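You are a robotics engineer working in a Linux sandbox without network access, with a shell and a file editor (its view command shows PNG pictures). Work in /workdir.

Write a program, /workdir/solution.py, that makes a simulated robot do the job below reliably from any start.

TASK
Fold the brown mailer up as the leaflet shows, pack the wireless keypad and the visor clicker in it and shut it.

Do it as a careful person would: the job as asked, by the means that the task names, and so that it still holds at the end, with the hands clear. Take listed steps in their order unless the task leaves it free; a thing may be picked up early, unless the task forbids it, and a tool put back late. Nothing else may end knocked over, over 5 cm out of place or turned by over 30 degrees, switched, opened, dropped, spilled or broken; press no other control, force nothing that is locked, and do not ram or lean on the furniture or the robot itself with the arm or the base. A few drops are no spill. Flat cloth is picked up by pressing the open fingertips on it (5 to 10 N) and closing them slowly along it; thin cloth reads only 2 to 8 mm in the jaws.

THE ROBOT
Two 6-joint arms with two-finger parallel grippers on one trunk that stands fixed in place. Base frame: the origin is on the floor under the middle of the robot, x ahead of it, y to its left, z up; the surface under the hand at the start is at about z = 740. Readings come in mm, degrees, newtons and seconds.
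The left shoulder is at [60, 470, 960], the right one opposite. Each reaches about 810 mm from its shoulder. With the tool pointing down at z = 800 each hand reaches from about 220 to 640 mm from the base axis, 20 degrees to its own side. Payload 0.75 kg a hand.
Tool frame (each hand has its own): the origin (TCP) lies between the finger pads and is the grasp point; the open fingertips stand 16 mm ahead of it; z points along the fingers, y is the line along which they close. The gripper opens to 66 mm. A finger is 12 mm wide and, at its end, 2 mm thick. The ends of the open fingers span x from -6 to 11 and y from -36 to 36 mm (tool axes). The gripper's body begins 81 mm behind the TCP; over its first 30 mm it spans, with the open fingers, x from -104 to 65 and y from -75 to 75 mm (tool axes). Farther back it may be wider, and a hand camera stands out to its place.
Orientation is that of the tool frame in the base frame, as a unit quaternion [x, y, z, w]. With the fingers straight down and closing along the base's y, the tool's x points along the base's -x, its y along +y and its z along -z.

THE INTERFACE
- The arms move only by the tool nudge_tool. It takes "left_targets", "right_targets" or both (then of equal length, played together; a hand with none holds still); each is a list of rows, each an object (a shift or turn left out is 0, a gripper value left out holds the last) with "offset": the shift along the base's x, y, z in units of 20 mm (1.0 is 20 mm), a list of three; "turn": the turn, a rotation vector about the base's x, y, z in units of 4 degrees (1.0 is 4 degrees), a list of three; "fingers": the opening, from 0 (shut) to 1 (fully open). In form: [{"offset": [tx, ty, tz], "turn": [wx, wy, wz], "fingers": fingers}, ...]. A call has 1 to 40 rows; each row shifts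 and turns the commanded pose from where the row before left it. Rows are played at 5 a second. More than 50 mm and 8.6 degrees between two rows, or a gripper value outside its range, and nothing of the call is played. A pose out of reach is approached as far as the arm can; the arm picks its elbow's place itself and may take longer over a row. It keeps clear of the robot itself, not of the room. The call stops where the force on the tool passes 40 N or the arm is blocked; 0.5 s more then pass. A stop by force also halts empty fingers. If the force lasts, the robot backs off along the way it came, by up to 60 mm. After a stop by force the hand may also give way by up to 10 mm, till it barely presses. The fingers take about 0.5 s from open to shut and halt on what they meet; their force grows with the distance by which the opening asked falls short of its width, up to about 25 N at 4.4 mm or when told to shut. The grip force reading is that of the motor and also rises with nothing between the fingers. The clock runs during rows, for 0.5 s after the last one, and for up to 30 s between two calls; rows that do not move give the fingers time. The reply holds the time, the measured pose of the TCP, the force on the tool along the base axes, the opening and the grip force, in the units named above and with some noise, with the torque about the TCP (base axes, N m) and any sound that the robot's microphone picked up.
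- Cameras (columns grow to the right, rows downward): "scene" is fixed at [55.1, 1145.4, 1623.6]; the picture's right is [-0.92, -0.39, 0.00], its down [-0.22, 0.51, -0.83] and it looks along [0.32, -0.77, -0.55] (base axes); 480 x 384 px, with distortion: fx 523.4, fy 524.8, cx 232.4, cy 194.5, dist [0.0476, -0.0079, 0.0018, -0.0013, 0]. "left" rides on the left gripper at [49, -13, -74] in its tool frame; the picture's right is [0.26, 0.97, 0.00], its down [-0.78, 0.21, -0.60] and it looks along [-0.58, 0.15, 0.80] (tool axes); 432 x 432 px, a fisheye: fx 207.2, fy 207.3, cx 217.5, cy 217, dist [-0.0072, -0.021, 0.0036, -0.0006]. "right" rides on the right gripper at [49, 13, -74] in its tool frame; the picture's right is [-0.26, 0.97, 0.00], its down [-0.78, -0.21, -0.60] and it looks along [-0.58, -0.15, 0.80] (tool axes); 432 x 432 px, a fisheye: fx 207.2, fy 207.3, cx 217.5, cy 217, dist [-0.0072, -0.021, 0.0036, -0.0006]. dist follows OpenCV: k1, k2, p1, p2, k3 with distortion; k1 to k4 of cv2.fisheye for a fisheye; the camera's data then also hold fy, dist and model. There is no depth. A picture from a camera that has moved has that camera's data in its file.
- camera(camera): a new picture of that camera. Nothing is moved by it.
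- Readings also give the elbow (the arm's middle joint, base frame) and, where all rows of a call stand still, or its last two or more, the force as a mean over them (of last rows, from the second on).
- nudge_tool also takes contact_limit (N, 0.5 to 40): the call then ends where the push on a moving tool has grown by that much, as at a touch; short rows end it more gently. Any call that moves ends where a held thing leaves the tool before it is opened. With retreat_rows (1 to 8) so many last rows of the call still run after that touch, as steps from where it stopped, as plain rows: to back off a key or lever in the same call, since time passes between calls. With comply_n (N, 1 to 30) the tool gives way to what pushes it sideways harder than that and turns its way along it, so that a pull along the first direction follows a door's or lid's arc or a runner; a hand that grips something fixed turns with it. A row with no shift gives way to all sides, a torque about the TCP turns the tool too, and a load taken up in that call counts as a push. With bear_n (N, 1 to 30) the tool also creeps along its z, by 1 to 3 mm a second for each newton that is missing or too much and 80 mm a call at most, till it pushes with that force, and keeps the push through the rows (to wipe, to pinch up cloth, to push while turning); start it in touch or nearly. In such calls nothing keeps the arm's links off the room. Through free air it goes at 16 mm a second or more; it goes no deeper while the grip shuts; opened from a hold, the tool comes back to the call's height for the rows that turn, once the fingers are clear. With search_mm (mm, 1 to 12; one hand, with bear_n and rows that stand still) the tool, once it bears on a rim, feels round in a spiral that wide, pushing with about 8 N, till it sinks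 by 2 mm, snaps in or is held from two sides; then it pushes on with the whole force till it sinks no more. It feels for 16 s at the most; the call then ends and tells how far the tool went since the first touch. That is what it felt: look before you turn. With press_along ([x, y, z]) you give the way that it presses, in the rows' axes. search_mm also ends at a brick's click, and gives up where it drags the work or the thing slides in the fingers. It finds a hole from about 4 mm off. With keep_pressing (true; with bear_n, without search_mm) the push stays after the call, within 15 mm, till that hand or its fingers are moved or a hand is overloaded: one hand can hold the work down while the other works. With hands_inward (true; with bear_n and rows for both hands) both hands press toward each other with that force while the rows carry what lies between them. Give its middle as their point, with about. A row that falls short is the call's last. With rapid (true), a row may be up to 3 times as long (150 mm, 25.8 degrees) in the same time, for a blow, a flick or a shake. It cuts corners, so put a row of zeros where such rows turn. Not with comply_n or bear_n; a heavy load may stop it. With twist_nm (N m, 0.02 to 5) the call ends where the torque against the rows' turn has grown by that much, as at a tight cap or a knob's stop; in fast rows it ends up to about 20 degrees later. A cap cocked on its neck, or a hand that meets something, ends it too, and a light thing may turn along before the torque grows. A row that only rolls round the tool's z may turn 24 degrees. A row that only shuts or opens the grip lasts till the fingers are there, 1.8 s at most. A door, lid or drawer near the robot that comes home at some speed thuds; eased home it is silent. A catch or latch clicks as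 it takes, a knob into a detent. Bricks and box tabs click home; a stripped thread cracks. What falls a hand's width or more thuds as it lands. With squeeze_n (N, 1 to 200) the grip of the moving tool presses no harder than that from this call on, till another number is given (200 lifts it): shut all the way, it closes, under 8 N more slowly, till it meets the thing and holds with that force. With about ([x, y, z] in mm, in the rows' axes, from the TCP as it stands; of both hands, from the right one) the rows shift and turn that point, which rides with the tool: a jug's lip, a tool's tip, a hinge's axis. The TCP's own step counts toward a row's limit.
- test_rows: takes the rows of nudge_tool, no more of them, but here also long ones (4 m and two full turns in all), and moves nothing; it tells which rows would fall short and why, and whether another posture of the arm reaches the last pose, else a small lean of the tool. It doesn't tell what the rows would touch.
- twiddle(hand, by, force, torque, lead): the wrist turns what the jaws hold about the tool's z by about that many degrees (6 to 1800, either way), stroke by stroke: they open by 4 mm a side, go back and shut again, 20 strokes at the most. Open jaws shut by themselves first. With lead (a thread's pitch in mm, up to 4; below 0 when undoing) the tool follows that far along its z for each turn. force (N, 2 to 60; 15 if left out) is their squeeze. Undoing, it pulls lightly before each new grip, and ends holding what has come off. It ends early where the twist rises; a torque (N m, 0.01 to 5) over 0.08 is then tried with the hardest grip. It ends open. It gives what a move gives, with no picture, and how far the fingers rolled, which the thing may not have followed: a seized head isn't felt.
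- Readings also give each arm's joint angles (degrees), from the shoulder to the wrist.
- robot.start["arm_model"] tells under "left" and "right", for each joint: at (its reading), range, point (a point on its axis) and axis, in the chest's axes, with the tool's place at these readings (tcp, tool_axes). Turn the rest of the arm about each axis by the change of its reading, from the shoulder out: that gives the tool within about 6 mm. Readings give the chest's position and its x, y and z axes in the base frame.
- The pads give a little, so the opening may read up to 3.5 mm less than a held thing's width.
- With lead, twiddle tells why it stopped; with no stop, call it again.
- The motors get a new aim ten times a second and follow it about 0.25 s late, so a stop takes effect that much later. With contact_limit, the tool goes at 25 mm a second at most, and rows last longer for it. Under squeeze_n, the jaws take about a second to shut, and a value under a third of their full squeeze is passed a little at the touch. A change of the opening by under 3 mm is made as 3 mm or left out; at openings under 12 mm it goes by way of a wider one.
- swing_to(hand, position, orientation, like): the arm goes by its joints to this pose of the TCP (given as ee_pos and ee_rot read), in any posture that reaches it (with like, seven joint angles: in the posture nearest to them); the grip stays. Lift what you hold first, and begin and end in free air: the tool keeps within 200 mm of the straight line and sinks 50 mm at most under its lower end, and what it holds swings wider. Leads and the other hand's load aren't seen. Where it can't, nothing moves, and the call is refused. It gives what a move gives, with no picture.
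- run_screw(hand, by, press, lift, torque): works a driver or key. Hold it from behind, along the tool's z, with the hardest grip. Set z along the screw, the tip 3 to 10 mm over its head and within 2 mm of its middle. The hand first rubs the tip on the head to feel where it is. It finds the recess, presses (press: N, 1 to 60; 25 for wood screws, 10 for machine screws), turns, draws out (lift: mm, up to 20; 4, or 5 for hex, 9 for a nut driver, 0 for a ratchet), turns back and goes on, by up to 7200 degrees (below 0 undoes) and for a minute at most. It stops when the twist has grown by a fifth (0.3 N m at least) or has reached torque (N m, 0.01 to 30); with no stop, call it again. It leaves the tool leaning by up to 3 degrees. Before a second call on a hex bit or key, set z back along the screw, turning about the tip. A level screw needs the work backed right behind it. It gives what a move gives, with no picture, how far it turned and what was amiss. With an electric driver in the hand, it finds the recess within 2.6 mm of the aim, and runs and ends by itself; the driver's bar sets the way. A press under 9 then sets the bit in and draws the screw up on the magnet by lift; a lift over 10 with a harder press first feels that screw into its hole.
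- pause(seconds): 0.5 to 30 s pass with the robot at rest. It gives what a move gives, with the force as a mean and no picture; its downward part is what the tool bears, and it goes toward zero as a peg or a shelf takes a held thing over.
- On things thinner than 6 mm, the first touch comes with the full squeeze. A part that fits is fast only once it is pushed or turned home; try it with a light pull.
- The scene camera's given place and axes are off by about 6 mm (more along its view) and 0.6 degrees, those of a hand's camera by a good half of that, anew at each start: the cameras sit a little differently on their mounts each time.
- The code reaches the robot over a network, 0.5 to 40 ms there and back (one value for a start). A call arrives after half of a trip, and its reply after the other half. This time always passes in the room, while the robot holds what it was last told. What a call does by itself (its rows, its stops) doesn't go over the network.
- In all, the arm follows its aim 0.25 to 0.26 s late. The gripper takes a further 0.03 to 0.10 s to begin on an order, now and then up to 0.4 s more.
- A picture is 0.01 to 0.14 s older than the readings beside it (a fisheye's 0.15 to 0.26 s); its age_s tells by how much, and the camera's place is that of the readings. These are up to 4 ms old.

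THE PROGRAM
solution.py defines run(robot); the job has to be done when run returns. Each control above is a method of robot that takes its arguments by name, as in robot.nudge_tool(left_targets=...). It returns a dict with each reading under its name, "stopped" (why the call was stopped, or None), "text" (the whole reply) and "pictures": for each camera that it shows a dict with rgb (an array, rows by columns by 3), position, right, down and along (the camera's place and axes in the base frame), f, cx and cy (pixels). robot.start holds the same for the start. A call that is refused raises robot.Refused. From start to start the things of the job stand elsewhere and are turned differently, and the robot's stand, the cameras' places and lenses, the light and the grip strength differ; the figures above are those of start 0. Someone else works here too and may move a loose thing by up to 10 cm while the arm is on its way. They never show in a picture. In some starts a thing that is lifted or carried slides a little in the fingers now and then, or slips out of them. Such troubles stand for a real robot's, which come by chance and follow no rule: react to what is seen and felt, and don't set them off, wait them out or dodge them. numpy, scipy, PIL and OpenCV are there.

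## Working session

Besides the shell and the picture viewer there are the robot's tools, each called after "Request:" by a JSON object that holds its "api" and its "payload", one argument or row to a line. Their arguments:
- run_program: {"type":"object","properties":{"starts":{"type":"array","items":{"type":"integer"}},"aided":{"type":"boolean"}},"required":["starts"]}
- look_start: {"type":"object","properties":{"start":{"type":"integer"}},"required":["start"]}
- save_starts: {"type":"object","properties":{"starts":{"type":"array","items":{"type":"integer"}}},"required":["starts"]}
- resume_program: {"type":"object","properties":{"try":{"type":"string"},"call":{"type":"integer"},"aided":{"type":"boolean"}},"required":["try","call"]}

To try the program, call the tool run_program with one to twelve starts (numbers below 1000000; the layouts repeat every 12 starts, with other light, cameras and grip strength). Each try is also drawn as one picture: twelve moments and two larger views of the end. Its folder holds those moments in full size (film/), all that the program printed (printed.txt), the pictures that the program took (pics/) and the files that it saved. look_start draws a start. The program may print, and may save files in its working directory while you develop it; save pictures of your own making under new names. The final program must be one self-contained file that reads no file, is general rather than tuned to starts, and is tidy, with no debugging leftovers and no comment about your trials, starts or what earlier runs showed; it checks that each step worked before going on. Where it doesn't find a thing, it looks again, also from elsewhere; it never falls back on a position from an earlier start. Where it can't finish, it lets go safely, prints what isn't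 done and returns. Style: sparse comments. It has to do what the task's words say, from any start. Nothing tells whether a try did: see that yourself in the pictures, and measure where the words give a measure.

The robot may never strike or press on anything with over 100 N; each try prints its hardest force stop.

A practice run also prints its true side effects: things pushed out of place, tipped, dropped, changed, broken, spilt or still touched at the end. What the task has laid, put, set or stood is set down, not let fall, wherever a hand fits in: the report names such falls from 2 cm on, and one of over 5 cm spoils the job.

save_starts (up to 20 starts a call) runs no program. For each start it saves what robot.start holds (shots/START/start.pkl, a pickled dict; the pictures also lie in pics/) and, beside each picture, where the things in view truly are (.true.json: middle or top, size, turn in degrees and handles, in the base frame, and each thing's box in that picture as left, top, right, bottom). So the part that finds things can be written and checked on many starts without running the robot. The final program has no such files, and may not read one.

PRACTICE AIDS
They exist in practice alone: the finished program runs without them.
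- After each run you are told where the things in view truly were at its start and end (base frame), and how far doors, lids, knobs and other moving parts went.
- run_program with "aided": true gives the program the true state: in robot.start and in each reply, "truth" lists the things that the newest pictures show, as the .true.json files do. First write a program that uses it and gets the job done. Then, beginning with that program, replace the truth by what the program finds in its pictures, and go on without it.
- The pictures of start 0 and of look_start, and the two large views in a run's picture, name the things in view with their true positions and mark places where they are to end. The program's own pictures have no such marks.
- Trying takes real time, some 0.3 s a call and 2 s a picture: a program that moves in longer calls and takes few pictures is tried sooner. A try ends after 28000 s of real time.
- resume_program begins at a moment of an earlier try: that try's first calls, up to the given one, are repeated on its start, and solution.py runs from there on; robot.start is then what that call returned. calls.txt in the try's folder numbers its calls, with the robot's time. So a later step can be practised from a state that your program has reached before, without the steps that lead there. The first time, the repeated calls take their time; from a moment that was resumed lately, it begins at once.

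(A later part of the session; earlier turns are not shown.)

```bash
cd /workdir; cat src/k_move.py
```

```text
# ------------------------------------------- moving the blank and the items

SPOT = np.array([388.0, -22.0, -91.0])  # where both arms reach all of the blank's flaps
OUTLINE = RIM_POINT[::3]
SLIDE_POINTS = (125, 0), (70, -10), (112, 85), (100, 178), (40, 175)
BARE_SPOT = {"clicker": -11.0, "keypad": 42.0}  # where, along its top, an item has no keys

# A point of the crease, the flap's way and length, the angle that it is lifted to, the hand's stance and push,
# and by how much the flap is let curl.
BACK_HOOK = (99, HALF_Y, 0), (0, 1, 0), 58, 40, (0, -90), 14, 0
FRONT_HOOK = (-22, -HALF_Y, 0), (0, -1, 0), 61, 58, (0, -90), 14, 0
SIDE_HOOK = (HALF_X, 0, 0), (1, 0, 0), 126.5, 38, (0, 90), 8, 10


def low_hand_points():
    """Where the hands come close to the table while they fold."""
    poses = [fork_pose(0, 66, x, 44) for x in (150, 110, 72)]
    poses += [hook_pose(crease, way, stance, 0, length + 12) for crease, way, length, _, stance, *_ in (BACK_HOOK, FRONT_HOOK, SIDE_HOOK)]
    P = np.vstack([surface(hand_parts(T, 66)) for T in poses])
    P = P[P[:, 2] < 27] * (1, 1, 0)
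    return np.vstack([P, P[np.abs(P[:, 1]) < 50] * (-1, 1, 1)])


def nearer_hand(place):
    return min(HANDS, key=lambda hand: norm(place[:3, 3] - shoulder(hand)))


def grip_pose(name, flip, pitch, cant=0.0, along=0.0, depth=11.0):
    """The tool across an item's width, in the item's frame."""
    R = rot(1, cant) @ rot(2, 90 + flip) @ DOWN @ rot(1, pitch)
    return tip_at(rot(2, flip) @ (0, along, ITEMS[name][0][2] - depth), R)


class Mover(Watcher):
    """Making room to work."""

    held = None  # the item that was last picked up, and the shape of the grip

    def on_top(self, points):
        return depth_in(self.table, points[..., :2])

    def work_spot(self):
        """The place near the ideal one that is best for the leaflet and the table's edges."""
        leaflet = self.obstacles["leaflet"][1]
        elbowroom = np.array([(x, 135, 110) for x in range(-330, 331, 30)])
        crease, way, length, top, stance, *_ = BACK_HOOK
        farthest = hook_pose(crease, way, stance, top, length + 7)
        ear = surface(hand_parts(ear_pose({"back": 73, "right back ear": 0}, "right back ear", (-16, -10, -45)), 0)) * (-1, 1, 1)

        def cost(shift):
            M = on_table(*(SPOT + shift))
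            card, arms, hand = [LEAFLET.gap(leaflet, at(M, P)) for P in (OUTLINE, elbowroom, ear)]
            walls = self.on_top(at(M, [(-84, 0, 0), (84, 0, 0), (0, -40, 0)])).min()
            fork = self.on_top(at(M, [(150, 100, 0), (190, 180, 0)])).min()
            q = self.hands["right"].solve(M @ farthest)
            elbow = 0 if q is None else q[2]
            short = [(20 - card) / 4, (10 - arms) / 18, (16 - hand) / 5, (45 - walls) / 15, (30 - fork) / 15, (36 - elbow) / 5]
            return (np.maximum(short, 0) ** 2).sum() + (np.divide(shift, (13, 28, 2.5)) ** 2).sum()

        return on_table(*(SPOT + min(product(range(-18, 15, 4), range(-24, 43, 6), (-4, -2, 0, 2)), key=cost)))

    def slide_path(self, target):
        """Places of the blank on its way to a target, clear of the leaflet and well on the table."""
        leaflet, ts = self.obstacles["leaflet"][1], np.linspace(0, 1, 17)

        def path(bulge):
            return [shifted(between(self.M, target, t), sin(180 * t) * bulge) for t in ts]

        def cost(bulge):
            places = path(bulge)[1:-1]
            gap = min(LEAFLET.gap(leaflet, at(M, OUTLINE)) for M in places)
            support = min(self.on_top(at(M, (0, 30, 0))) for M in places)
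            return norm(bulge) + 8 * max(15 - gap, 0) + 3 * max(60 - support, 0)

        return path(min((rot(2, a) @ (r, 0, 0) for r in (0, 20, 40, 70) for a in range(0, 360, 45)), key=cost))

    def slide(self, path):
        """Drags the flat blank with a fingertip of each hand."""
        H, places, offers = self.hands, path[::4], {}
        self.employ("right")
        for h in HANDS:
            room, offers[h] = self.room(h, []), []
            cards = [P[P[:, 2] > TABLE + 9] for P in (card_points(unfold(M, self.angles)) for M in places)]
            for xy, tilt, swivel, roll in stances(SLIDE_POINTS, (20, 33, 45), (0, 35), (0, 30, -30)):
                point = np.array([SIDE[h] * xy[0], xy[1], CARD])
                R = outward(h, at(places[2], point), tilt, swivel, roll)
                poses = [tip_against(at(M, point), -UP, R) for M in places]
                flat = abs(cast(self.frames(), at(self.M, point + 300 * UP), -UP[None])[0][0] - 300) < 4
                if flat and min(self.on_top(at(M, point)) for M in places) > 15 and all(H[h].solve(T, 5) is not None for T in poses):
                    parts = [arm_parts(H[h], H[h].solve(T), 0) for T in poses]
                    if min(*map(room, parts), *map(gap_to, parts, cards)) > 8 and abs(R[2, 1]) < 0.5:
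                        offers[h].append((point, R, parts))
        for pair in stances(*[range(len(offers[h])) for h in HANDS]):
            (a, _, left), (b, _, right) = grips = [offers[h][i] for h, i in zip(HANDS, pair)]
            if norm(a - b) > 160 and all(gap_between(A, B) > 20 for A, B in zip(left, right)):
                break
        else:
            raise Trouble("the hands cannot slide the mailer")
        print('slide', a, b, pair)  # DEV
        for h, (point, R, _) in zip(HANDS, grips):
            self.bear(h, self.planned(tip_against(at(self.M, point), -UP, R)), 15)
        start = {h: H[h].target for h in HANDS}
        steps = path[1:] if self.astray(path[-1], 50, 15) else path[4::4]
        tips = {h: np.array([at(M @ inv(self.M) @ start[h], TIP) for M in [self.M] + steps]) for h in HANDS}
        H.run({h: H.joint_path(h, [tip_at(tip, start[h][:3, :3]) for tip in tips[h][1:]]) for h in HANDS}, 2,
              {h: 6 * unit(np.diff(tips[h], axis=0)) - 15 * UP for h in HANDS})
        for _ in range(2):
            misses = {h: (tips[h][-1] - at(H[h].T, TIP)) * (1, 1, 0) for h in HANDS}
            pushes = {h: H[h].push * (1, 1, 0) + 0.7 * (H[h].stiffness() @ misses[h]) * (1, 1, 0) for h in HANDS}
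            H.run({h: [H[h].goal] for h in HANDS}, 2, {h: [f * min(1, 12 / norm(f)) - 15 * UP] for h, f in pushes.items()})
        print('  slid', [at(H[h].T, TIP) - tips[h][-1] for h in HANDS])  # DEV
        self.M = path[-1]
        for h in HANDS:
            self.let_go(h)
        self.park(*HANDS)

    def make_room(self):
        """Brings the blank to where it can be folded, setting aside what lies in the way."""
        target = self.work_spot()
        print('spot', target[:2, 3], round(heading(target[:, 0]), 1))  # DEV
        for tries in range(8):
            self.see_blank()
            there = not self.astray(target, *np.multiply((7, 2), max(1, tries / 2.5)))
            path = [self.M] if there else self.slide_path(target)
            if not self.clear(path):
                if there:
                    self.spot = target
                    return self.see()
                self.slide(path)
        raise Trouble("the mailer cannot be brought within reach")

    def clear(self, path):
        """Sets aside the items that the blank or the hands would meet. Returns whether there were any."""
        busy = np.vstack([card_points(unfold(M, {}))[::2] for M in path] + [at(path[-1], low_hand_points())])
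        busy[:, 2], views, moved = TABLE + 5, [self.hands.look(h) for h in HANDS], False
        for name in ITEMS:
            place = find_item(name, views, self.whereabouts(name)[:2, 3])
            if place is not None:
                self.note(name, place)
            if BLOCKS[name].gap(self.whereabouts(name), busy) < 9:
                self.set_aside(name, busy)
                moved = True
        return moved

    @contextmanager
    def ignoring(self, name):
        thing = self.obstacles.pop(name)
        try:
            yield
        finally:
            self.obstacles[name] = thing

    def grips(self, name, place, hand, shapes):
        """The ways in which a hand can take an item that lies at a place."""
        arm, room, card = self.hands[hand], self.room(hand), card_points(self.frames())
        for shape in shapes:
            T = place @ grip_pose(name, *shape)
            q, above = arm.solve(T, 5), arm.solve(shifted(T, 65 * UP), 4)
            if q is not None and above is not None and q[2] > 20:
                parts = arm_parts(arm, q, 66)
                if min(room(parts), gap_to(parts[2:], card), gap_to(parts[:2], card)) > 3:
                    yield shape

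    def pick(self, name, hand, shapes):
        """Lifts an item off the table. Returns the shape of the grip."""
        H, width, deeper = self.hands, ITEMS[name][0][0], 0
        for tries in range(8):
            place = self.whereabouts(name)
            with self.ignoring(name):
                shape = next(self.grips(name, place, hand, shapes), None)
            if shape is None:
                self.draw_near(name, hand, 8 + tries)
                continue
            H.grip(hand, 66.0)
            self.travel(hand, H[hand].solve(shifted(place @ grip_pose(name, *shape), 65 * UP)))
            H.settle(hand, 3.0, 2)
            self.note(name, find_item(name, [H.look(hand)], place[:2, 3]))
            if name not in self.obstacles or differ(place, self.whereabouts(name)):
                continue
            T = shifted(self.whereabouts(name) @ grip_pose(name, *shape), -deeper * UP)
            H.move(hand, shifted(T, 22 * UP))
            H.settle(hand, 1.5, 3)
            H.move(hand, shifted(T, 3 * UP), 6)
            H.settle(hand, 1.5, 2)
            H.sink(hand, T)
            print('  grips at', at(H[hand].T, TIP) - at(T, TIP))  # DEV
            H.grip(hand, 0.0)
            H.move(hand, shifted(T, 12 * UP), 6)
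            if abs(H[hand].width + 1.5 - width) < 4.5:
                H[hand].load = [(self.obstacles.pop(name)[0], inv(grip_pose(name, shape[0], shape[1], 0, *shape[3:])))]
                self.held = name, shape
                return shape
            if H[hand].width > 10:
                H.move(hand, T, 6)
                H.grip(hand, 66.0)
            else:
                deeper = 3
            H.move(hand, shifted(T, 50 * UP))
        raise Trouble(f"the {name} cannot be picked up")

    def carry(self, hand, name, T):
        """Takes a held item to a pose of the tool. Returns whether it is still held."""
        H = self.hands
        H.move(hand, shifted(H[hand].target, 25 * UP), 8)
        self.travel(hand, H.joint_path(hand, [T])[0])
        if H.grip(hand, 0.0) < ITEMS[name][0][0] - 8:
            H[hand].load = []
        return bool(H[hand].load)

    def set_aside(self, name, busy):
        hand = nearer_hand(self.whereabouts(name))
        self.pick(name, hand, stances((0, 180), (0, 12, -12, 24, -24), (0, 8, -8)))
        self.put_down(hand, busy)
        self.park(hand)

    def put_down(self, hand, busy=np.zeros((0, 3))):
        """Sets the item in a hand on a free part of the table."""
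        H, (name, shape) = self.hands, self.held
        block, others, start = BLOCKS[name], surface(list(self.obstacles.values())), H[hand].target[:2, 3]
        busy, spots = np.vstack([busy, card_points(self.frames())]), []
        busy[:, 2] = TABLE + 5
        for x, y, yaw in product(range(230, 680, 12), range(-500, 600, 12), range(0, 180, 30)):
            place = on_table(x, y, yaw)
            far = norm(place[:2, 3] - shoulder(hand)[:2])
            if far < 600 and self.on_top(place[:3, 3]) > 30:
                gap = min(block.gap(place, busy[norm(busy - place[:3, 3], axis=1) < 95]), block.gap(place, others) - 10)
                if gap > 11:
                    overhang = max(-self.on_top(at(place, block.points)).min(), -20)
                    spots.append((norm(place[:2, 3] - start) - 9 * gap + 5 * overhang + 4 * max(far - 550, 0), (x, y, yaw)))
        shapes = [(flip, shape[1], 0, *shape[3:]) for flip in (0, 180)]
        spot, shape = next(((spot, shape) for _, spot in sorted(spots) for shape in self.bare_grips(name, on_table(*spot), hand, shapes)),
                           (None, shape))
        T = H[hand].target if spot is None else on_table(*spot) @ grip_pose(name, *shape)
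        print('aside', name, spot, shape)  # DEV
        if spot is None or self.carry(hand, name, shifted(T, 30 * UP)):
            H.move(hand, shifted(T, 5 * UP), 6)
            H.touch(hand)
            self.release(hand, 66.0)
            H.move(hand, shifted(T, 50 * UP))
            self.note(name, spot)

    def bare_grips(self, name, place, hand, shapes):
        load, self.hands[hand].load = self.hands[hand].load, []
        found = list(self.grips(name, place, hand, shapes))
        self.hands[hand].load = load
        return found

    def release(self, hand, opening):
        self.hands.press(hand, 0)
        self.hands.grip(hand, opening)
        self.hands[hand].load = []

    def step_into_reach(self, name, place, hand):
        """The shortest free shift that takes an item to where a hand can grip it."""
        block, shapes = BLOCKS[name], stances((0, 180), (0, 12, -12))
        things = np.vstack([surface(list(self.obstacles.values())), card_points(self.frames())])
        least = min(block.gap(place, things), 12) - 1
        for r, way in product(range(40, 260, 20), range(0, 360, 15)):
            step = rot(2, way) @ (r, 0, 0)
            if (self.on_top(place[:3, 3] + step) > 45 and all(block.gap(shifted(place, t * step), things) > least for t in (0.3, 0.6, 1))
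                    and all(any(self.grips(name, shifted(place, t * step) @ pose(R=rot(2, a)), hand, shapes))
                            for t, a in ((0.8, 0), (1, 15), (1, -15)))):
                return step
        raise Trouble(f"the {name} is out of reach")

    def draw_near(self, name, hand, newtons):
        """Drags an item by its top to where a hand can take it."""
        H, place = self.hands, self.whereabouts(name)
        point = at(place, (0, BARE_SPOT[name], BLOCKS[name].high[2]))

        def plan(tilt, *stance):
            nearer = np.linspace(0, 0.1 * step @ unit(shoulder(hand) - point), 3)  # the tool rights itself as it comes in
            return [(self.planned(tip_against(point + t * step, -UP, outward(hand, point, tilt - less, *stance))), {})
                    for t, less in zip((0, 0.5, 1), nearer)]

        with self.ignoring(name):
            step = self.step_into_reach(name, place, hand)
            stance = self.choose(hand, stances((30, 42, 48, 54, 10, 60, -18), (0, 12, -12, 25, -25), (0, 25, -25)), plan, enough=12)
        poses = [T for T, _ in plan(*stance)]
        print('draw', name, step, stance)  # DEV
        above = H[hand].solve(shifted(self.placed(poses[0]) @ pose((0, 0, -50)), 25 * UP))
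        if above is not None:
            self.look_from(hand, above)
            self.note(name, find_item(name, [H.look(hand)], place[:2, 3]))
        if not differ(place, self.whereabouts(name), 10):
            with self.ignoring(name):
                self.bear(hand, poses[0], newtons)
            lift = (self.planned(H[hand].target) - poses[0])[2, 3] * UP
            self.go(hand, [shifted(T, lift) for T in poses[1:]], 8, 2 * [-newtons * UP])
            self.snap('drawn', (hand, 'scene'))  # DEV
            self.let_go(hand)
            self.obstacles[name] = BLOCKS[name], shifted(place, step)
```

```bash
cd /workdir; sed -n 85,98p runs/090_start243/log.txt | cut -c1-260; cat src/g_world.py
```

```text
[715] lift: front=89 Linner=1 Louter=6 Ltop=2 | saw Louter=8 Ltop=-0 Linner=-2 0.70  
[732] raise_side: box=379,15,-92 Lfe=85 Linner=4 Louter=49 Ltop=7 | saw Louter=47 Ltop=7 Linner=7 0.78  
[758] curl: Lbe=89 Lfe=88 Linner=8 Louter=79 Ltop=95 Rtop=94 | l tip [83.8 -3.3 63.4] aim [83.5 -0.  63.1] F [-4.8  3.5  3.4] w 0.0
[773] curl_side: box=380,16,-92 Lbe=88 Lfe=86 Linner=4 Louter=50 Ltop=56 Rtop=93 | saw Louter=50 Ltop=43 Linner=19 back=88 front=88 0.74 OFF Linner=19/4 
[796] u5: Lbe=90 Lfe=90 Linner=44 Louter=90 Ltop=99 Rtop=94 | l tip [72.4 -5.6 27.6] aim [72.2 -8.  25. ] F [ 6.  -2.6  4.7] w 36.7
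[800] close: box=381,15,-92 Linner=112 Ltop=68 | l tip [84.8 -5.3 28.9] aim [85.5 -8.  26.2] F [-4.   2.7 -1.9] w 8.6
  [802] ODD heard: click, click
[805] S10: Linner=100 Ltop=81 | l tip [84.8 -5.  18.5] aim [84.8 -5.3 20.1] F [ 1.2 -0.7 12. ] w 9.4
[814] side_wall: back=90 Linner=98 | saw Louter=91 Ltop=68 Linner=120 0.65 OFF Linner=120/98 
[841] side_wall: box=380,14,-92 front=90 Linner=86 Ltop=93 Rtop=93 | saw  0.63  
MARK 7 call 841 t 1400 cpu 75
[864] move_to: box=344,-26,-89 Linner=87 Ltop=92 | saw  0.65  
MARK 8 call 864 t 1441 cpu 76
draw clicker [-70.7  70.7   0. ] (30, 0, 0)


# ---------------------------------------------------- moving in free air

PLATE_X, PLATE_Z = 188.0, 850.0
PARK = np.array([25, 5, 95, 0, 75, 25.0])
LOOKOUTS = np.array([(235, -40, 225), (85, -88, 245)], float)  # the right hand's, in the mailer's frame


class World:
    """What is known of the table top, and ways through it."""

    def __init__(self, hands):
        self.hands = hands
        self.M, self.angles = None, {}
        self.obstacles = {}
        self.last_seen, self.unsearched = {}, {}  # where a lost item was, and where it is still to be sought
        self.contents = {}  # the packed items' poses in the mailer's frame
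        self.spot = None  # where the mailer belongs, once it has been brought there

    def frames(self, **more):
        return unfold(self.M, {**self.angles, **more})

    def room(self, hand, other=None):
        """A function that gives the clearance of a posture from the furniture and the other arm."""
        mate = self.hands[OTHER[hand]]
        fixed = list(self.obstacles.values()) + (arm_parts(mate, mate.goal) if other is None else other)
        fixed += [(BLOCKS[name], self.M @ place) for name, place in self.contents.items()]
        points = surface(fixed)

        def clearance(parts):
            P = surface(parts)
            plate = np.maximum(P[:, 0] - PLATE_X, P[:, 2] - PLATE_Z).min()
            return min(plate, surface(parts[2:])[:, 2].min() - TABLE, gap_to(parts, points), gap_to(fixed, P))

        return clearance

    def lookout(self, hand, k=0):
        """A posture from which a hand's camera sees the whole mailer."""
        arm, room, card = self.hands[hand], self.room(hand), card_points(self.frames())
        for shift in ((0, 0, 0), (0, -30, 10), (35, 0, 10), (30, -40, 30), (-40, -40, 30)) * (self.spot is not None):
            eye, middle = at(self.M, np.array([LOOKOUTS[k] + shift, (70, -33, 0)]) * (SIDE[hand], 1, 1))
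            q = arm.solve(pose(eye, aim(middle - eye, (0, 1, 0))), 4)
            if q is not None and min(room(arm_parts(arm, q, 66)), gap_to(arm_parts(arm, q, 66), card)) > 22:
                return q
        return PARK

    def clearance(self, hand):
        """A function that gives the clearance of a posture from everything."""
        arm, room, card = self.hands[hand], self.room(hand), card_points(self.frames())

        def clearance(q):
            parts = arm_parts(arm, q)
            return min(room(parts), gap_to(parts, card), surface(parts[:2])[:, 2].min() - TABLE)

        return clearance

    def way_out(self, hand, q, margin=14.0):
        """Postures that lead from one in a tight place to one with room, by the roomiest of some straight ways."""
        arm, clearance = self.hands[hand], self.clearance(hand)
        T, best, most = arm.pose_at(q), [q], min(clearance(q), 0) - 3
        for up, back, x, y in product((1, 0), (0, 1), (0, -0.35, 0.35), (0, -0.5, -1.1, 0.4)) if clearance(q) < margin else ():
            way, path, gaps = up * UP - back * T[:3, 2] + self.M[:3, :2] @ (x, y), [q], []
            for far in range(8, 130, 8) if way.any() else ():
                path.append(arm.solve(shifted(T, far * unit(way))))
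                gaps.append(-np.inf if path[-1] is None else clearance(path[-1]))
                worth = min(np.add(gaps, 3.0 * 0.5 ** np.arange(len(gaps)))) - far / 60
                if worth < most or path[-1] is None:
                    break
                if gaps[-1] > margin + 3:
                    best, most = path, worth
                    break
        return best

    def route(self, hand, start, q, margin):
        """Postures that lead to one through free air, or None. Two trees of them grow till they meet."""
        arm, clearance = self.hands[hand], self.clearance(hand)

        def apart(a, b):
            return np.abs((b - a) * (9, 9, 7, 3, 4, 2)).sum()

        def free(a, b):
            n = int(apart(a, b) / 14) + 1
            for t in sorted(np.arange(1, n + 1) / n, key=lambda t: (t * 8) % 1):
                p = a + t * (b - a)
                if clearance(p) < min([margin] + [gap - 2 + 0.15 * apart(p, end) for end, gap in ends]):
                    return False
            return True

        def near(q):
            T = arm.pose_at(q)
            way = rng.uniform(0, 90) * UP - rng.uniform(0, 70) * T[:3, 2] + rng.normal(0, min(tries * 1.5, 45), 3)
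            return arm.solve(shifted(T, way * rng.choice((0.4, 1))))

        rng, ends = np.random.default_rng(0), [(end, clearance(end)) for end in (start, q)]
        if free(start, q):
            return [q]
        forth, back = [[start]], [[q]]
        for tries in range(160):
            mine, theirs = (forth, back) if tries % 2 == 0 else (back, forth)
            branch = mine[rng.integers(len(mine))]
            via = near(branch[-1])
            if via is not None and tries > 12 and rng.random() < 0.4:
                via += rng.random() * (PARK - via) * (1, 1, 1, 1, 1, 0)
            if via is not None and free(branch[-1], via):
                mine.append(branch + [via])
                link = next((other for other in theirs[:1] + theirs[:0:-1][:5] if free(via, other[-1])), None)
                if link:
                    return (mine[-1] + link[::-1] if mine is forth else link + mine[-1][::-1])[1:]
        return None

    def travel(self, hand, q, margin=14.0, still=0):
        H, arm = self.hands, self.hands[hand]
        arm.lag += 0.25 * (LAG - arm.lag)
        out, into = [arm.goal], [q]
        route = self.route(hand, arm.goal, q, margin) or self.route(hand, arm.goal, q, 7.0)
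        if not route:
            out, into = self.way_out(hand, arm.goal), self.way_out(hand, q)[::-1]
            route = self.route(hand, out[-1], into[0], 10.0) or self.route(hand, out[-1], into[0], 1.0)
        if not route:
            raise Trouble(f"the {hand} hand finds no free way")
        legs = [H.arc(hand, b, a) + [b] for a, b in zip(out[-1:] + route, route)]  # a row at rest keeps a corner from being cut
        H.run({hand: out[1:] + sum(legs, []) + into[1:]}, still)
        if arm.lost:
            H.swing(hand, q)
```

```bash
cd /workdir; cat dev/t25.py; timeout 200 python3 dev/t25.py 090_start243 855 912; ls runs/090_start243/pics | awk -F_ '$1>=850 && $1<=920' | tr '\n' ' '
```

```text
# t25.py RUN first last : sheet of all pictures between two calls
import sys;sys.path.insert(0,'/workdir/dev')
from vis import *
d='/workdir/runs/'+sys.argv[1];a,b=int(sys.argv[2]),int(sys.argv[3]);F=files(d)
sheet([(Image.open(F[n]+'.png').convert('RGB'),f'{n} '+F[n].split('_')[-1]) for n in sorted(F) if a<=n<=b][:12],int(sys.argv[4]) if len(sys.argv)>4 else 4,400)
873_left.json 873_left.png 874_right.json 874_right.png 875_scene.json 875_scene.png 896_left.json 896_left.png 897_right.json 897_right.png 898_scene.json 898_scene.png 900_left.json 900_left.png 916_left.json 916_left.png 917_scene.json 917_scene.png 
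```

View /workdir/v/a.png

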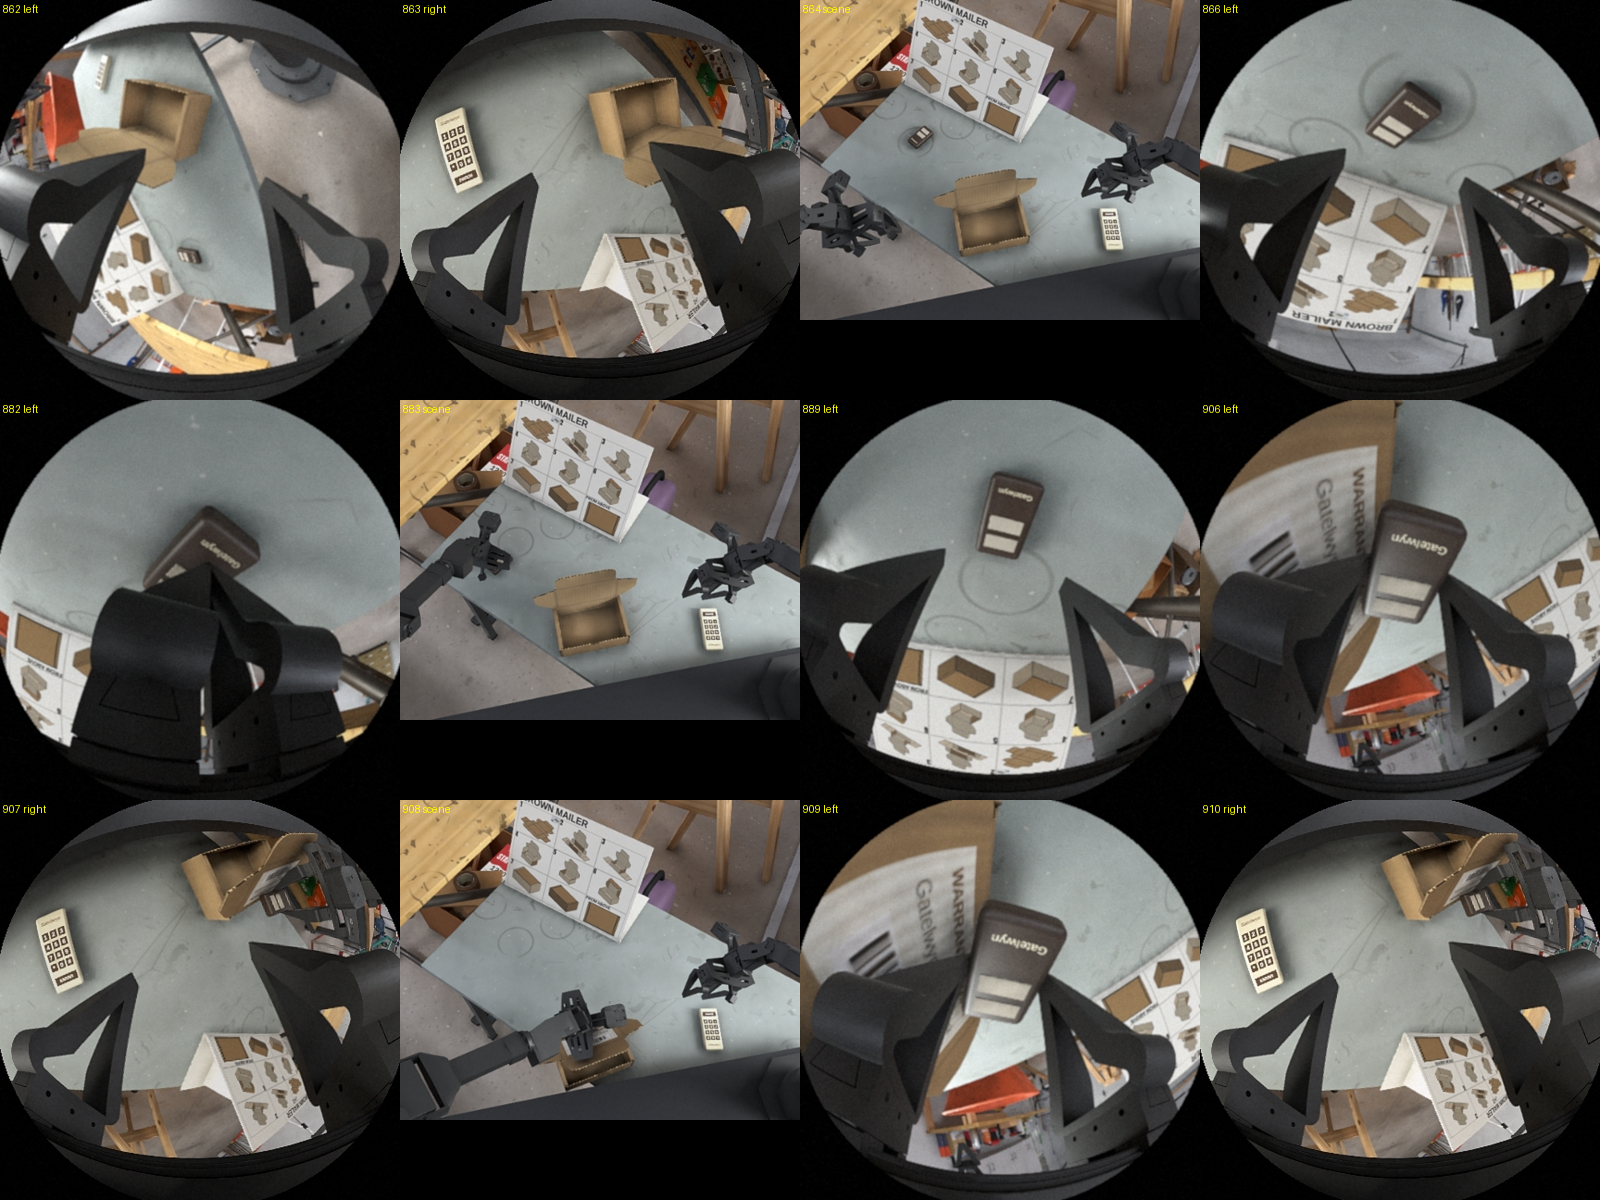

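```bash
cd /workdir; cat src/d_arms.py; cat dev/e15.py; ls runs/090_start243/m | sort -n | tail -22 | tr '\n' ' '
```

```text
# ---------------------------------------------------------------- the arms

STIFFNESS = np.array([2.8, 3.9, 5, 3, 3, 3])  # N m per degree
LAG = np.array([[-0.22, -0.1, -0.55, -0.05, -0.35, -0.25], [0.06, 0.8, 0.0, 0.2, 0.2, 0.15]])  # degrees, each way
SAG = np.array([[0, 0.29, 0, 0.8, 0, 0], [0, 0.13, 0, 0.42, 0, 0]])  # degrees per N m of weight, each way


class Arm:
    """One arm: its calibration, the pose that it is told and the lag of its joints."""

    SPREAD = np.array([3, 3, 3, 4, 4, 4, 8, 8, 6, 3.5, 3.5, 8, 0.35, 0.35, 0.35])

    def __init__(self, hand, reply):
        self.hand = hand
        self.error = np.zeros(15)  # joint zeros, shift of the foot, camera mount
        self.lag = LAG.copy()
        self.way = np.zeros(6)
        self.push = np.zeros(3)  # the force that the fingertips are to exert
        self.opening = 66.0
        self.load = []  # what it carries: solids with their poses in the tool's frame
        self.holding = False  # whether it is keeping the mailer down
        self.lost = False  # whether a stop has left the commanded pose in doubt
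        self.update(reply)
        self.told = self.read
        self.goal = self.q

    def update(self, reply):
        h = self.hand
        self.read = pose(reply[h + "_ee_pos"], Rotation.from_quat(reply[h + "_ee_rot"]).as_matrix())
        self.angles = np.delete(np.array(reply[h + "_joint angles"], float), 2)
        self.width = reply[h + "_grip_width"]
        self.force = np.array(reply.get(h + "_mean force", reply[h + "_ft_force"]), float)

    def corrected(self, read, angles, error):
        nominal, true = forward(self.hand, angles), forward(self.hand, angles + error[:6])
        return pose(read[:3, 3] + (true - nominal)[:3, 3] + error[6:9], true[:3, :3] @ nominal[:3, :3].T @ read[:3, :3])

    @property
    def T(self):
        return self.corrected(self.read, self.angles, self.error)

    @property
    def q(self):
        found = self.postures(self.T)
        return min(found, key=lambda q: np.abs(q - self.angles).sum()) if found else self.angles

    @property
    def target(self):
        return self.pose_at(self.goal)

    def pose_at(self, q):
        return shifted(forward(self.hand, q + self.error[:6]), self.error[6:9])

    def postures(self, T):
        return [q - self.error[:6] for q in postures(self.hand, shifted(T, -self.error[6:9]))]

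    def solve(self, T, margin=2.0):
        """The joint readings for a true pose, with the wrist bent down and clear of its singularity."""
        for q in self.postures(T)[:1]:
            if q[4] > 8 + margin and np.all(q > Q_LOW + margin) and np.all(q < Q_HIGH - margin):
                return q
        return None

    def stiffness(self):
        """Newtons per millimetre at the fingertips."""
        T, points, axes = chain(self.hand, self.goal)
        levers = np.cross(axes, at(T, TIP) - points)
        return inv(np.radians(levers.T / STIFFNESS) @ levers / 1000 + 0.3 * np.eye(3))

    def lead(self, q, way):
        T, points, axes = chain(self.hand, q)
        masses = ((0.9, 1, points[1:3].mean(0)), (0.8, 2, points[3]), (0.2, 3, points[4]), (0.8, 5, at(T, (0, 0, -110))))
        weight = sum(9.81e-3 * kg * np.cross(points - p, axes)[:, 2] * (np.arange(6) <= last) for kg, last, p in masses)
        lag = self.lag + SAG * weight
        load = np.cross(axes, at(T, TIP) - points) @ self.push / 1000 / STIFFNESS
        told = q + load + np.where(way == 0, lag.mean(0), np.where(way < 0, lag[0], lag[1]))
        return forward(self.hand, np.clip(told, Q_LOW + 0.5, Q_HIGH - 0.5))


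def rows_between(A, B):
    return int(max(norm(B[:3, 3] - A[:3, 3]) / 48, norm(turn_of(B @ inv(A))) / 8.3)) + 1


class Hands:
    """Moves both arms in true coordinates."""

    def __init__(self, robot):
        self.robot, self.reply, self.clicks = robot, robot.start, 0
        self.arms = {h: Arm(h, robot.start) for h in HANDS}
        self.gains = {}  # each camera's white balance, taken from its first picture

    def __getitem__(self, hand):
        return self.arms[hand]

    def take(self, reply):
        self.reply = reply
        self.clicks += reply["text"].count("click")
        for arm in self.arms.values():
            arm.update(reply)

    def swing(self, hand, q):
        arm = self[hand]
        T = arm.lead(q, np.zeros(6))
        try:
            self.take(self.robot.swing_to(hand=hand, position=T[:3, 3].tolist(), like=np.insert(q, 2, 0).tolist(),
                                          orientation=Rotation.from_matrix(T[:3, :3]).as_quat().tolist()))
        except self.robot.Refused:
            return False
        arm.told, arm.goal, arm.way, arm.lost = T, q, np.zeros(6), False
        return True

    def send(self, told, still=0, openings=(), **options):
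        """Plays lists of commanded poses, going on where card slipping off a finger has ended a call."""
        first, count = 0, max(map(len, told.values()))
        for _ in range(8):
            rows, owners, now = {h: [] for h in told}, [], {h: self[h].told for h in told}
            for i in range(first, count):
                to = {h: path[min(i, len(path) - 1)] for h, path in told.items()}
                n = max(rows_between(now[h], to[h]) for h in told)
                for h in told:
                    self[h].opening = float(openings[h][i]) if h in openings else self[h].opening
                    rows[h] += n * [{"offset": ((to[h] - now[h])[:3, 3] / (20 * n)).tolist(),
                                     "turn": (turn_of(to[h] @ inv(now[h])) / (4 * n)).tolist(),
                                     "fingers": self[h].opening / 66}]
                now, owners = to, owners + n * [i]
            ended = self.play({h: rows[h] + still * [{"fingers": self[h].opening / 66}] for h in told}, options)
            if ended is None:
                for h in told:
                    self[h].told = now[h]
                return self.ease()
            first = owners[min(ended, len(owners) - 1)]
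        raise Trouble("the hands keep being stopped")

    def play(self, rows, options):
        """Returns the number of the row in which the rows ended early, if they did."""
        for i in range(0, max(map(len, rows.values())), 40):
            before = {h: self[h].read for h in HANDS}
            self.take(self.robot.nudge_tool(**{h + "_targets": r[i:i + 40] for h, r in rows.items()}, **options))
            if "out of reach" in self.reply["text"] or self.reply["stopped"] and "left the tool" not in self.reply["text"]:
                self.lose_track()
            if self.reply["stopped"]:
                for h in HANDS:
                    self.take_up(h, None if h in rows else before[h])
                row = re.search(r"in row (\d+)", self.reply["text"])
                return i + (int(row[1]) - 1 if row else 39)
        return None

    def take_up(self, hand, before):
        """A stop sets both commanded poses to the measured ones; an idle hand is put back as it was."""
        arm = self[hand]
        arm.lost = True
        if before is None:
            push, arm.push = arm.push, np.zeros(3)
            arm.told, arm.push = arm.lead(arm.q, np.zeros(6)), push
        elif arm.push.any():
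            step = {"offset": ((arm.told - before)[:3, 3] / 60).tolist(), "turn": (turn_of(arm.told @ inv(before)) / 12).tolist()}
            self.take(self.robot.nudge_tool(**{hand + "_targets": 3 * [step]}))

    def lose_track(self):
        for arm in self.arms.values():
            arm.goal, arm.way, arm.push, arm.holding, arm.lost = arm.q, np.zeros(6), np.zeros(3), False, True
            arm.told = arm.lead(arm.goal, arm.way)
        raise Trouble("a hand is blocked")

    def ease(self):
        """A press grows as it lasts; this keeps a holding hand's well under the force that stops the robot."""
        for h, arm in self.arms.items():
            if arm.holding and norm(arm.force) > 31 and arm.push[2] < -9:
                arm.push = arm.push + min(norm(arm.force) - 27, 8) / 1.3 * UP
                self.send({h: [arm.lead(arm.goal, arm.way)]})

    def wait(self, seconds):
        for _ in range(int(np.ceil(seconds / 4))):
            self.take(self.robot.pause(seconds=min(seconds, 4)))
            if self.reply["stopped"]:
                self.lose_track()
            self.ease()

    def run(self, paths, still=0, pushes=(), **options):
        """Follows lists of joint readings, leading each joint by its friction. Pushes are forces along the way."""
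        told = {}
        for h, path in paths.items():
            arm, told[h] = self[h], []
            last = arm.goal
            for i, q in enumerate(path):
                arm.push = pushes[h][i] if h in pushes else arm.push
                moved = np.abs(q - last) > 0.08
                arm.way = np.where(moved, np.sign(q - last), arm.way)
                last = np.where(moved, q, last)
                told[h].append(arm.lead(q, arm.way))
            arm.goal = path[-1]
        self.send(told, still, **options)

    def joint_path(self, hand, poses):
        path = [self[hand].solve(T, 0.5) for T in poses]
        if any(q is None for q in path):
            raise Trouble(f"the {hand} arm cannot reach")
        return path

    def line(self, hand, T, step=15.0, start=None):
        A = self[hand].target if start is None else start
        n = int(max(norm((T - A)[:3, 3]) / step, norm(turn_of(T @ inv(A))) / min(6.0, step))) + 1
        return [between(A, T, (i + 1) / n) for i in range(n)]

    def follow(self, hand, poses, still=0, **options):
        self.run({hand: self.joint_path(hand, poses)}, still, **options)

    def move(self, hand, T, step=15.0, still=0, **options):
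        self.follow(hand, self.line(hand, T, step), still, **options)

    def arc(self, hand, q, start=None):
        start = self[hand].goal if start is None else start
        n = int(np.max(np.abs(q - start) * (1.8, 1.8, 1.8, 1, 1, 1)) / 7) + 1
        return [start + (q - start) * (i + 1) / n for i in range(n)]

    def miss(self, hand):
        return norm(at(self[hand].T, TIP) - at(self[hand].target, TIP))

    def settle(self, hand, within=1.0, tries=5):
        """Works the friction out of a hand that is in free air."""
        arm = self[hand]
        for _ in range(tries):
            if norm(arm.force) > 25:
                raise Trouble(f"the {hand} hand meets something")
            if self.miss(hand) < within or norm(arm.force) > 19:
                break
            miss = arm.goal - arm.q
            for j in np.flatnonzero(arm.way):
                k = int(arm.way[j] > 0)
                arm.lag[k, j] += np.clip(0.8 * miss[j], -0.7, 0.7) * (j not in (3, 5))
            arm.lag = np.clip(arm.lag, LAG - 1.2, LAG + 1.2)
            arm.way = np.where(np.abs(miss) > (0.05, 0.06, 0.07, 0.3, 0.15, 0.5), np.sign(miss), 0)
            self.send({hand: [arm.lead(arm.goal, arm.way)]}, 1)
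        arm.way = np.zeros(6)
        self.send({hand: [arm.lead(arm.goal, arm.way)]})

    def sink(self, hand, T):
        """Comes down to a pose, making up for what friction keeps the hand above it."""
        low = T
        for _ in range(3):
            self.move(hand, low, 4, 1)
            high = (at(self[hand].T, TIP) - at(T, TIP))[2]
            if high < 1.5:
                break
            low = shifted(low, -min(high, 4) * UP)

    def touch(self, hand, way=-UP, most=16):
        """Creeps on till the fingertips are held back. Returns whether they were."""
        arm, start = self[hand], self[hand].target
        for step in range(2, most + 1, 2):
            self.follow(hand, [shifted(start, step * way)])
            if (at(arm.target, TIP) - at(arm.T, TIP)) @ way > 2.8:
                return True
        return False

    def press(self, hand, newtons, holding=False):
        """Bears down where the hand is now."""
        arm = self[hand]
        arm.goal, arm.way, arm.push, arm.holding = arm.q, np.array([0, np.sign(newtons), 0, 0, 0, 0]), -newtons * UP, holding
        self.send({hand: [between(arm.told, arm.lead(arm.goal, arm.way), t) for t in (0.5, 1)]}, 1)

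    def grip(self, hand, opening, **options):
        self[hand].opening = opening
        self.send({hand: [self[hand].told]}, 3, **options)
        return self[hand].width

    def look(self, camera):
        picture = self.robot.camera(camera=camera)["pictures"][camera]
        if camera not in self.gains:
            self.gains[camera] = white_balance(picture)
        view = View(picture, self.gains[camera])
        view.camera = camera
        if camera in HANDS:
            arm = self[camera]
            view.read, view.angles = arm.read, arm.angles
            view.T = self.camera_pose(view, arm.error)
        return view

    def camera_pose(self, view, error):
        tool = self[view.camera].corrected(view.read, view.angles, error)
        return tool @ inv(view.read) @ view.given @ small(error[9:])
def run(robot):
    if robot.start['time'] > 100:
        R,H,W=begin(robot,'/workdir/runs/080_start123/m/901.pkl')
        return play(W,9,9)
    R,H,W=begin(robot)
    play(W)
975.pkl 980.pkl 985.pkl 990.pkl 994.pkl 1000.pkl 1008.pkl 1012.pkl 1018.pkl 1023.pkl 1028.pkl 1035.pkl 1041.pkl 1048.pkl 1074.pkl 1077.pkl 1083.pkl 1099.pkl 1102.pkl 1105.pkl 1111.pkl 1114.pkl 
```

```bash
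cd /workdir; cat dev/dry.py | head -80; ls runs/090_start243/m | sort -n | awk -F. '$1>850 && $1<920' | tr '\n' ' '; grep -n "def gap_to" -B2 -A14 src/*.py; grep -n "def card_points" -A22 src/*.py; grep -n "def arm_parts" -A22 src/*.py; sed -n 1,400p runs/090_start243/calls.txt | head -3; grep -E "^ *(89[5-9]|90[0-9])\b" runs/090_start243/calls.txt | cut -c1-200
```

```text
# dry run with perfect kinematics: python3 dev/dry.py RUN START [first last] [-r]
import sys;sys.path.insert(0,'/workdir/dev')
exec(open('/workdir/dev/lib.py').read());exec(open('/workdir/dev/harness.py').read())
import glob
class Bot:
    Refused=type('Refused',(Exception,),{})
    def __init__(s,C): s.T={h:forward(h,PARK) for h in HANDS};s.w={h:66. for h in HANDS};s.t=0;s.n=0;s.pics=0;s.thick=0;s.start=s.reply()
    def reply(s):
        r={'time':s.t,'text':'','stopped':None};s.n+=1
        for h in HANDS:
            q=postures(h,s.T[h])
            if not q: builtins.print('   !! commanded out of reach',h,s.T[h][:3,3]);q=[s.q[h]]
            s.__dict__.setdefault('q',{})[h]=q[0]
            r.update({h+'_ee_pos':s.T[h][:3,3],h+'_ee_rot':Rotation.from_matrix(s.T[h][:3,:3]).as_quat(),h+'_joint angles':np.insert(q[0],2,0),h+'_grip_width':max(s.w[h],s.thick),h+'_ft_force':[0,0,0]})
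        return r
    def nudge_tool(s,**k):
        for h in HANDS:
            for row in k.get(h+'_targets',[]):
                assert norm(row.get('offset',0))*20<=50 and norm(row.get('turn',0))*4<=8.6 and 0<=row.get('fingers',0)<=1,row
                s.T[h]=pose(s.T[h][:3,3]+20*np.array(row.get('offset',(0,0,0))),turn(4*np.array(row.get('turn',(0,0,0))))@s.T[h][:3,:3]);s.w[h]=66*row.get('fingers',s.w[h]/66)
        s.t+=.5+.2*max(len(k.get(h+'_targets',[])) for h in HANDS);return s.reply()
    def swing_to(s,hand,position,orientation,like): s.T[hand]=pose(position,Rotation.from_quat(orientation).as_matrix());return s.reply()
    def pause(s,seconds): s.t+=seconds;return s.reply()
Arm.lead=lambda s,q,way: forward(s.hand,q)
Hands.touch=lambda s,*a,**k: True
_grip=Hands.grip
def grip(s,hand,o,**k):
    c=sys._getframe(1).f_code.co_name;loc=sys._getframe(1).f_locals;w=_grip(s,hand,o,**k)
    if o==0 and c in('pick','carry'): s[hand].width=w=ITEMS[loc['name']][0][0]-1.5
    if o==0 and c=='move_to': w=9
    if c=='seat_side': s.clicks+=2
    return w
Hands.grip=grip
_move=Hands.move
def move(s,hand,*a,**k):
    w=s[hand].width;_move(s,hand,*a,**k)
    if sys._getframe(1).f_code.co_name=='pick': s[hand].width=w
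Hands.move=move
def look(s,c): s.robot.pics+=1;return None
Hands.look=look
weigh=lambda *a: None
fit_mailer=lambda views,priors,spread: (priors[0],.8)
def find_item(name,views,around=None,radius=150,raised=0.):
    if raised:
        x,y=W.fake.setdefault(name,[(PACKING[name][0],8),(PACKING[name][0],-25)] if name=='clicker' else [(6,20),(6,27)]).pop(0) if W.fake.get(name,1) else (6,27)
        return np.r_[at(W.M,(x,y,0))[:2],0]
    T=W.obstacles[name][1];return np.r_[T[:2,3],heading(T[:,0])]
class Dry(Job):
    fake={}
    def snap(s,*a): pass
    def failed(s,e): print('   ^',[f.name for f in traceback.extract_tb(e.__traceback__)][1:])
    def see_blank(s): s.hands.robot.pics+=4
    def hook(s,crease,way,*a):
        super().hook(crease,way,*a);s.angles[s.named({(0,1):'back',(0,-1):'front',(1,0):'right outer'}[tuple(way[:2])])]={1:8,-1:25,0:20}[way[1]]
_run=Hands.run
NEAR={}
def run_(s,paths,*a,**k):
    for h,path in paths.items():
        for q in path[::2]+path[-1:]:
            P=surface(arm_parts(s[h],q));g=LEAFLET.gap(W.obstacles['leaflet'][1],P)
            if g<10:
                key='>'.join(f.name for f in traceback.extract_stack()[-5:-1] if f.name not in('attempt','dry'));NEAR[key]=min(NEAR.get(key,99),round(g))
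    _run(s,paths,*a,**k)
Hands.run=run_
def dry(run,start,first=1,last=99,recover=False,tweak=None):
    global W,H,R
    f=min(glob.glob(f'/workdir/runs/{run:03d}_start{start}/m/*.pkl'),key=lambda f:int(f.split('/')[-1][:-4]));C=pickle.load(open(f,'rb'))
    R=Bot(C);H=Hands(R);W=Dry(H);W.fake={};W.M,W.table=C['world']['M'],C['world']['table'];W.obstacles={k:(BLOCKS.get(k,ROUND_LEAFLET),T) for k,T in C['obstacles'].items()}
    for g in sorted(glob.glob(os.path.dirname(f)+'/*.pkl'),key=lambda f:int(f.split('/')[-1][:-4]))[1:3]:
        for k,T in pickle.load(open(g,'rb'))['obstacles'].items(): W.obstacles.setdefault(k,(BLOCKS.get(k),T))
    for h in HANDS: H[h].error=C['arms'][h]['error'];H[h].goal=H[h].q
    for k,step in enumerate(W.steps()):
        if first<=k<=last:
            if tweak: tweak(k)
            t=time.process_time();ok=W.attempt(*step);print(f'-- {k} {step[0]} ok={ok} t={R.t:.0f} calls={R.n} pics={R.pics} cpu={time.process_time()-t:.1f}')
            if NEAR: print('   NEAR',NEAR);NEAR.clear()
            if not ok: break
            if recover: W.recover()
if __name__=='__main__':
    for st in sys.argv[2].split(','): print('=====',st);dry(int(sys.argv[1]),st,recover='-r' in sys.argv)
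864.pkl 883.pkl 908.pkl 911.pkl 917.pkl src/f_shape.py-49-
src/f_shape.py-50-
src/f_shape.py:51:def gap_to(solids, points):
src/f_shape.py-52-    return min(solid.gap(T, points) for solid, T in solids)
src/f_shape.py-53-
src/f_shape.py-54-
src/f_shape.py-55-def gap_between(A, B):
src/f_shape.py-56-    return min(gap_to(A, surface(B)), gap_to(B, surface(A)))
src/f_shape.py-57-
src/f_shape.py-58-
src/f_shape.py-59-def card_samples(step=8.0):
src/f_shape.py-60-    rows = {}
src/f_shape.py-61-    for k, (name, (_, _, _, outline)) in enumerate(PANELS.items()):
src/f_shape.py-62-        low, high = outline.min(0), outline.max(0)
src/f_shape.py-63-        grid = np.stack(np.meshgrid(*[np.arange(a + 3, b, step) for a, b in zip(low, high)]), -1).reshape(-1, 2)
src/f_shape.py-64-        xy = np.vstack([grid[depth_in(outline, grid) > 2], outline, RIM_POINT[RIM_PANEL == k, :2]])
src/f_shape.py-65-        rows[name] = np.c_[xy, np.full(len(xy), CARD / 2)]
src/f_shape.py:72:def card_points(frames, without=()):
src/f_shape.py-73-    return np.vstack([at(frames[name], P) for name, P in CARD_POINTS.items() if name not in without])
src/f_shape.py-74-
src/f_shape.py-75-
src/f_shape.py-76-def lean(tilt, toward, roll=0):
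src/f_shape.py-77-    """The tool, tilted to point toward a heading. Unrolled, its camera is below and its fingers close across."""
src/f_shape.py-78-    return rot(2, toward) @ rot(1, -tilt) @ DOWN @ rot(2, roll)
src/f_shape.py-79-
src/f_shape.py-80-
src/f_shape.py-81-def stances(*columns):
src/f_shape.py-82-    """All combinations of the values, those that stay nearest to each column's first one coming first."""
src/f_shape.py-83-    return [values for _, values in sorted((sum(i for i, _ in row), tuple(v for _, v in row))
src/f_shape.py-84-                                           for row in product(*map(enumerate, columns)))]
src/f_shape.py-85-
src/f_shape.py-86-
src/f_shape.py-87-def tip_at(point, R, tip=TIP):
src/f_shape.py-88-    return pose(point - R @ tip, R)
src/f_shape.py-89-
src/f_shape.py-90-
src/f_shape.py-91-def tip_against(point, way, R, opening=0.0, finger=0):
src/f_shape.py-92-    """The pose in which a fingertip, or both, pushing along a way just meets the face through a point."""
src/f_shape.py-93-    ys = [s * (opening / 2 + t) for s in ([finger] if finger else [1, -1]) for t in (0, 2)]
src/f_shape.py-94-    corners = np.array([(x, y, 16) for x in (-3, 8) for y in ys]) @ R.T
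src/f_shape.py:39:def arm_parts(arm, q, opening=None):
src/f_shape.py-40-    T, joints, axes = chain(arm.hand, q + arm.error[:6])
src/f_shape.py-41-    forearm = pose(joints[4] + arm.error[6:9], aim(joints[2] - joints[4], axes[4]))
src/f_shape.py-42-    T = shifted(T, arm.error[6:9])
src/f_shape.py-43-    return (hand_parts(T, arm.opening if opening is None else opening) + [(FOREARM, forearm)]
src/f_shape.py-44-            + [(solid, T @ grip) for solid, grip in arm.load])
src/f_shape.py-45-
src/f_shape.py-46-
src/f_shape.py-47-def surface(solids):
src/f_shape.py-48-    return np.vstack([at(T, solid.points) for solid, T in solids])
src/f_shape.py-49-
src/f_shape.py-50-
src/f_shape.py-51-def gap_to(solids, points):
src/f_shape.py-52-    return min(solid.gap(T, points) for solid, T in solids)
src/f_shape.py-53-
src/f_shape.py-54-
src/f_shape.py-55-def gap_between(A, B):
src/f_shape.py-56-    return min(gap_to(A, surface(B)), gap_to(B, surface(A)))
src/f_shape.py-57-
src/f_shape.py-58-
src/f_shape.py-59-def card_samples(step=8.0):
src/f_shape.py-60-    rows = {}
src/f_shape.py-61-    for k, (name, (_, _, _, outline)) in enumerate(PANELS.items()):
1 0.9 s swing_to
2 1.8 s swing_to
3 7.3 s nudge_tool
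895 1479.9 s nudge_tool
896 1480.8 s nudge_tool
897 1481.7 s nudge_tool
898 1482.5 s nudge_tool
899 1483.4 s nudge_tool
900 1484.9 s nudge_tool
901 1486.1 s nudge_tool
902 1487.5 s nudge_tool
903 1497.0 s nudge_tool
904 1498.3 s nudge_tool
905 1499.1 s nudge_tool
906 1499.1 s camera
907 1499.2 s camera
908 1499.2 s camera
909 1500.6 s camera
```

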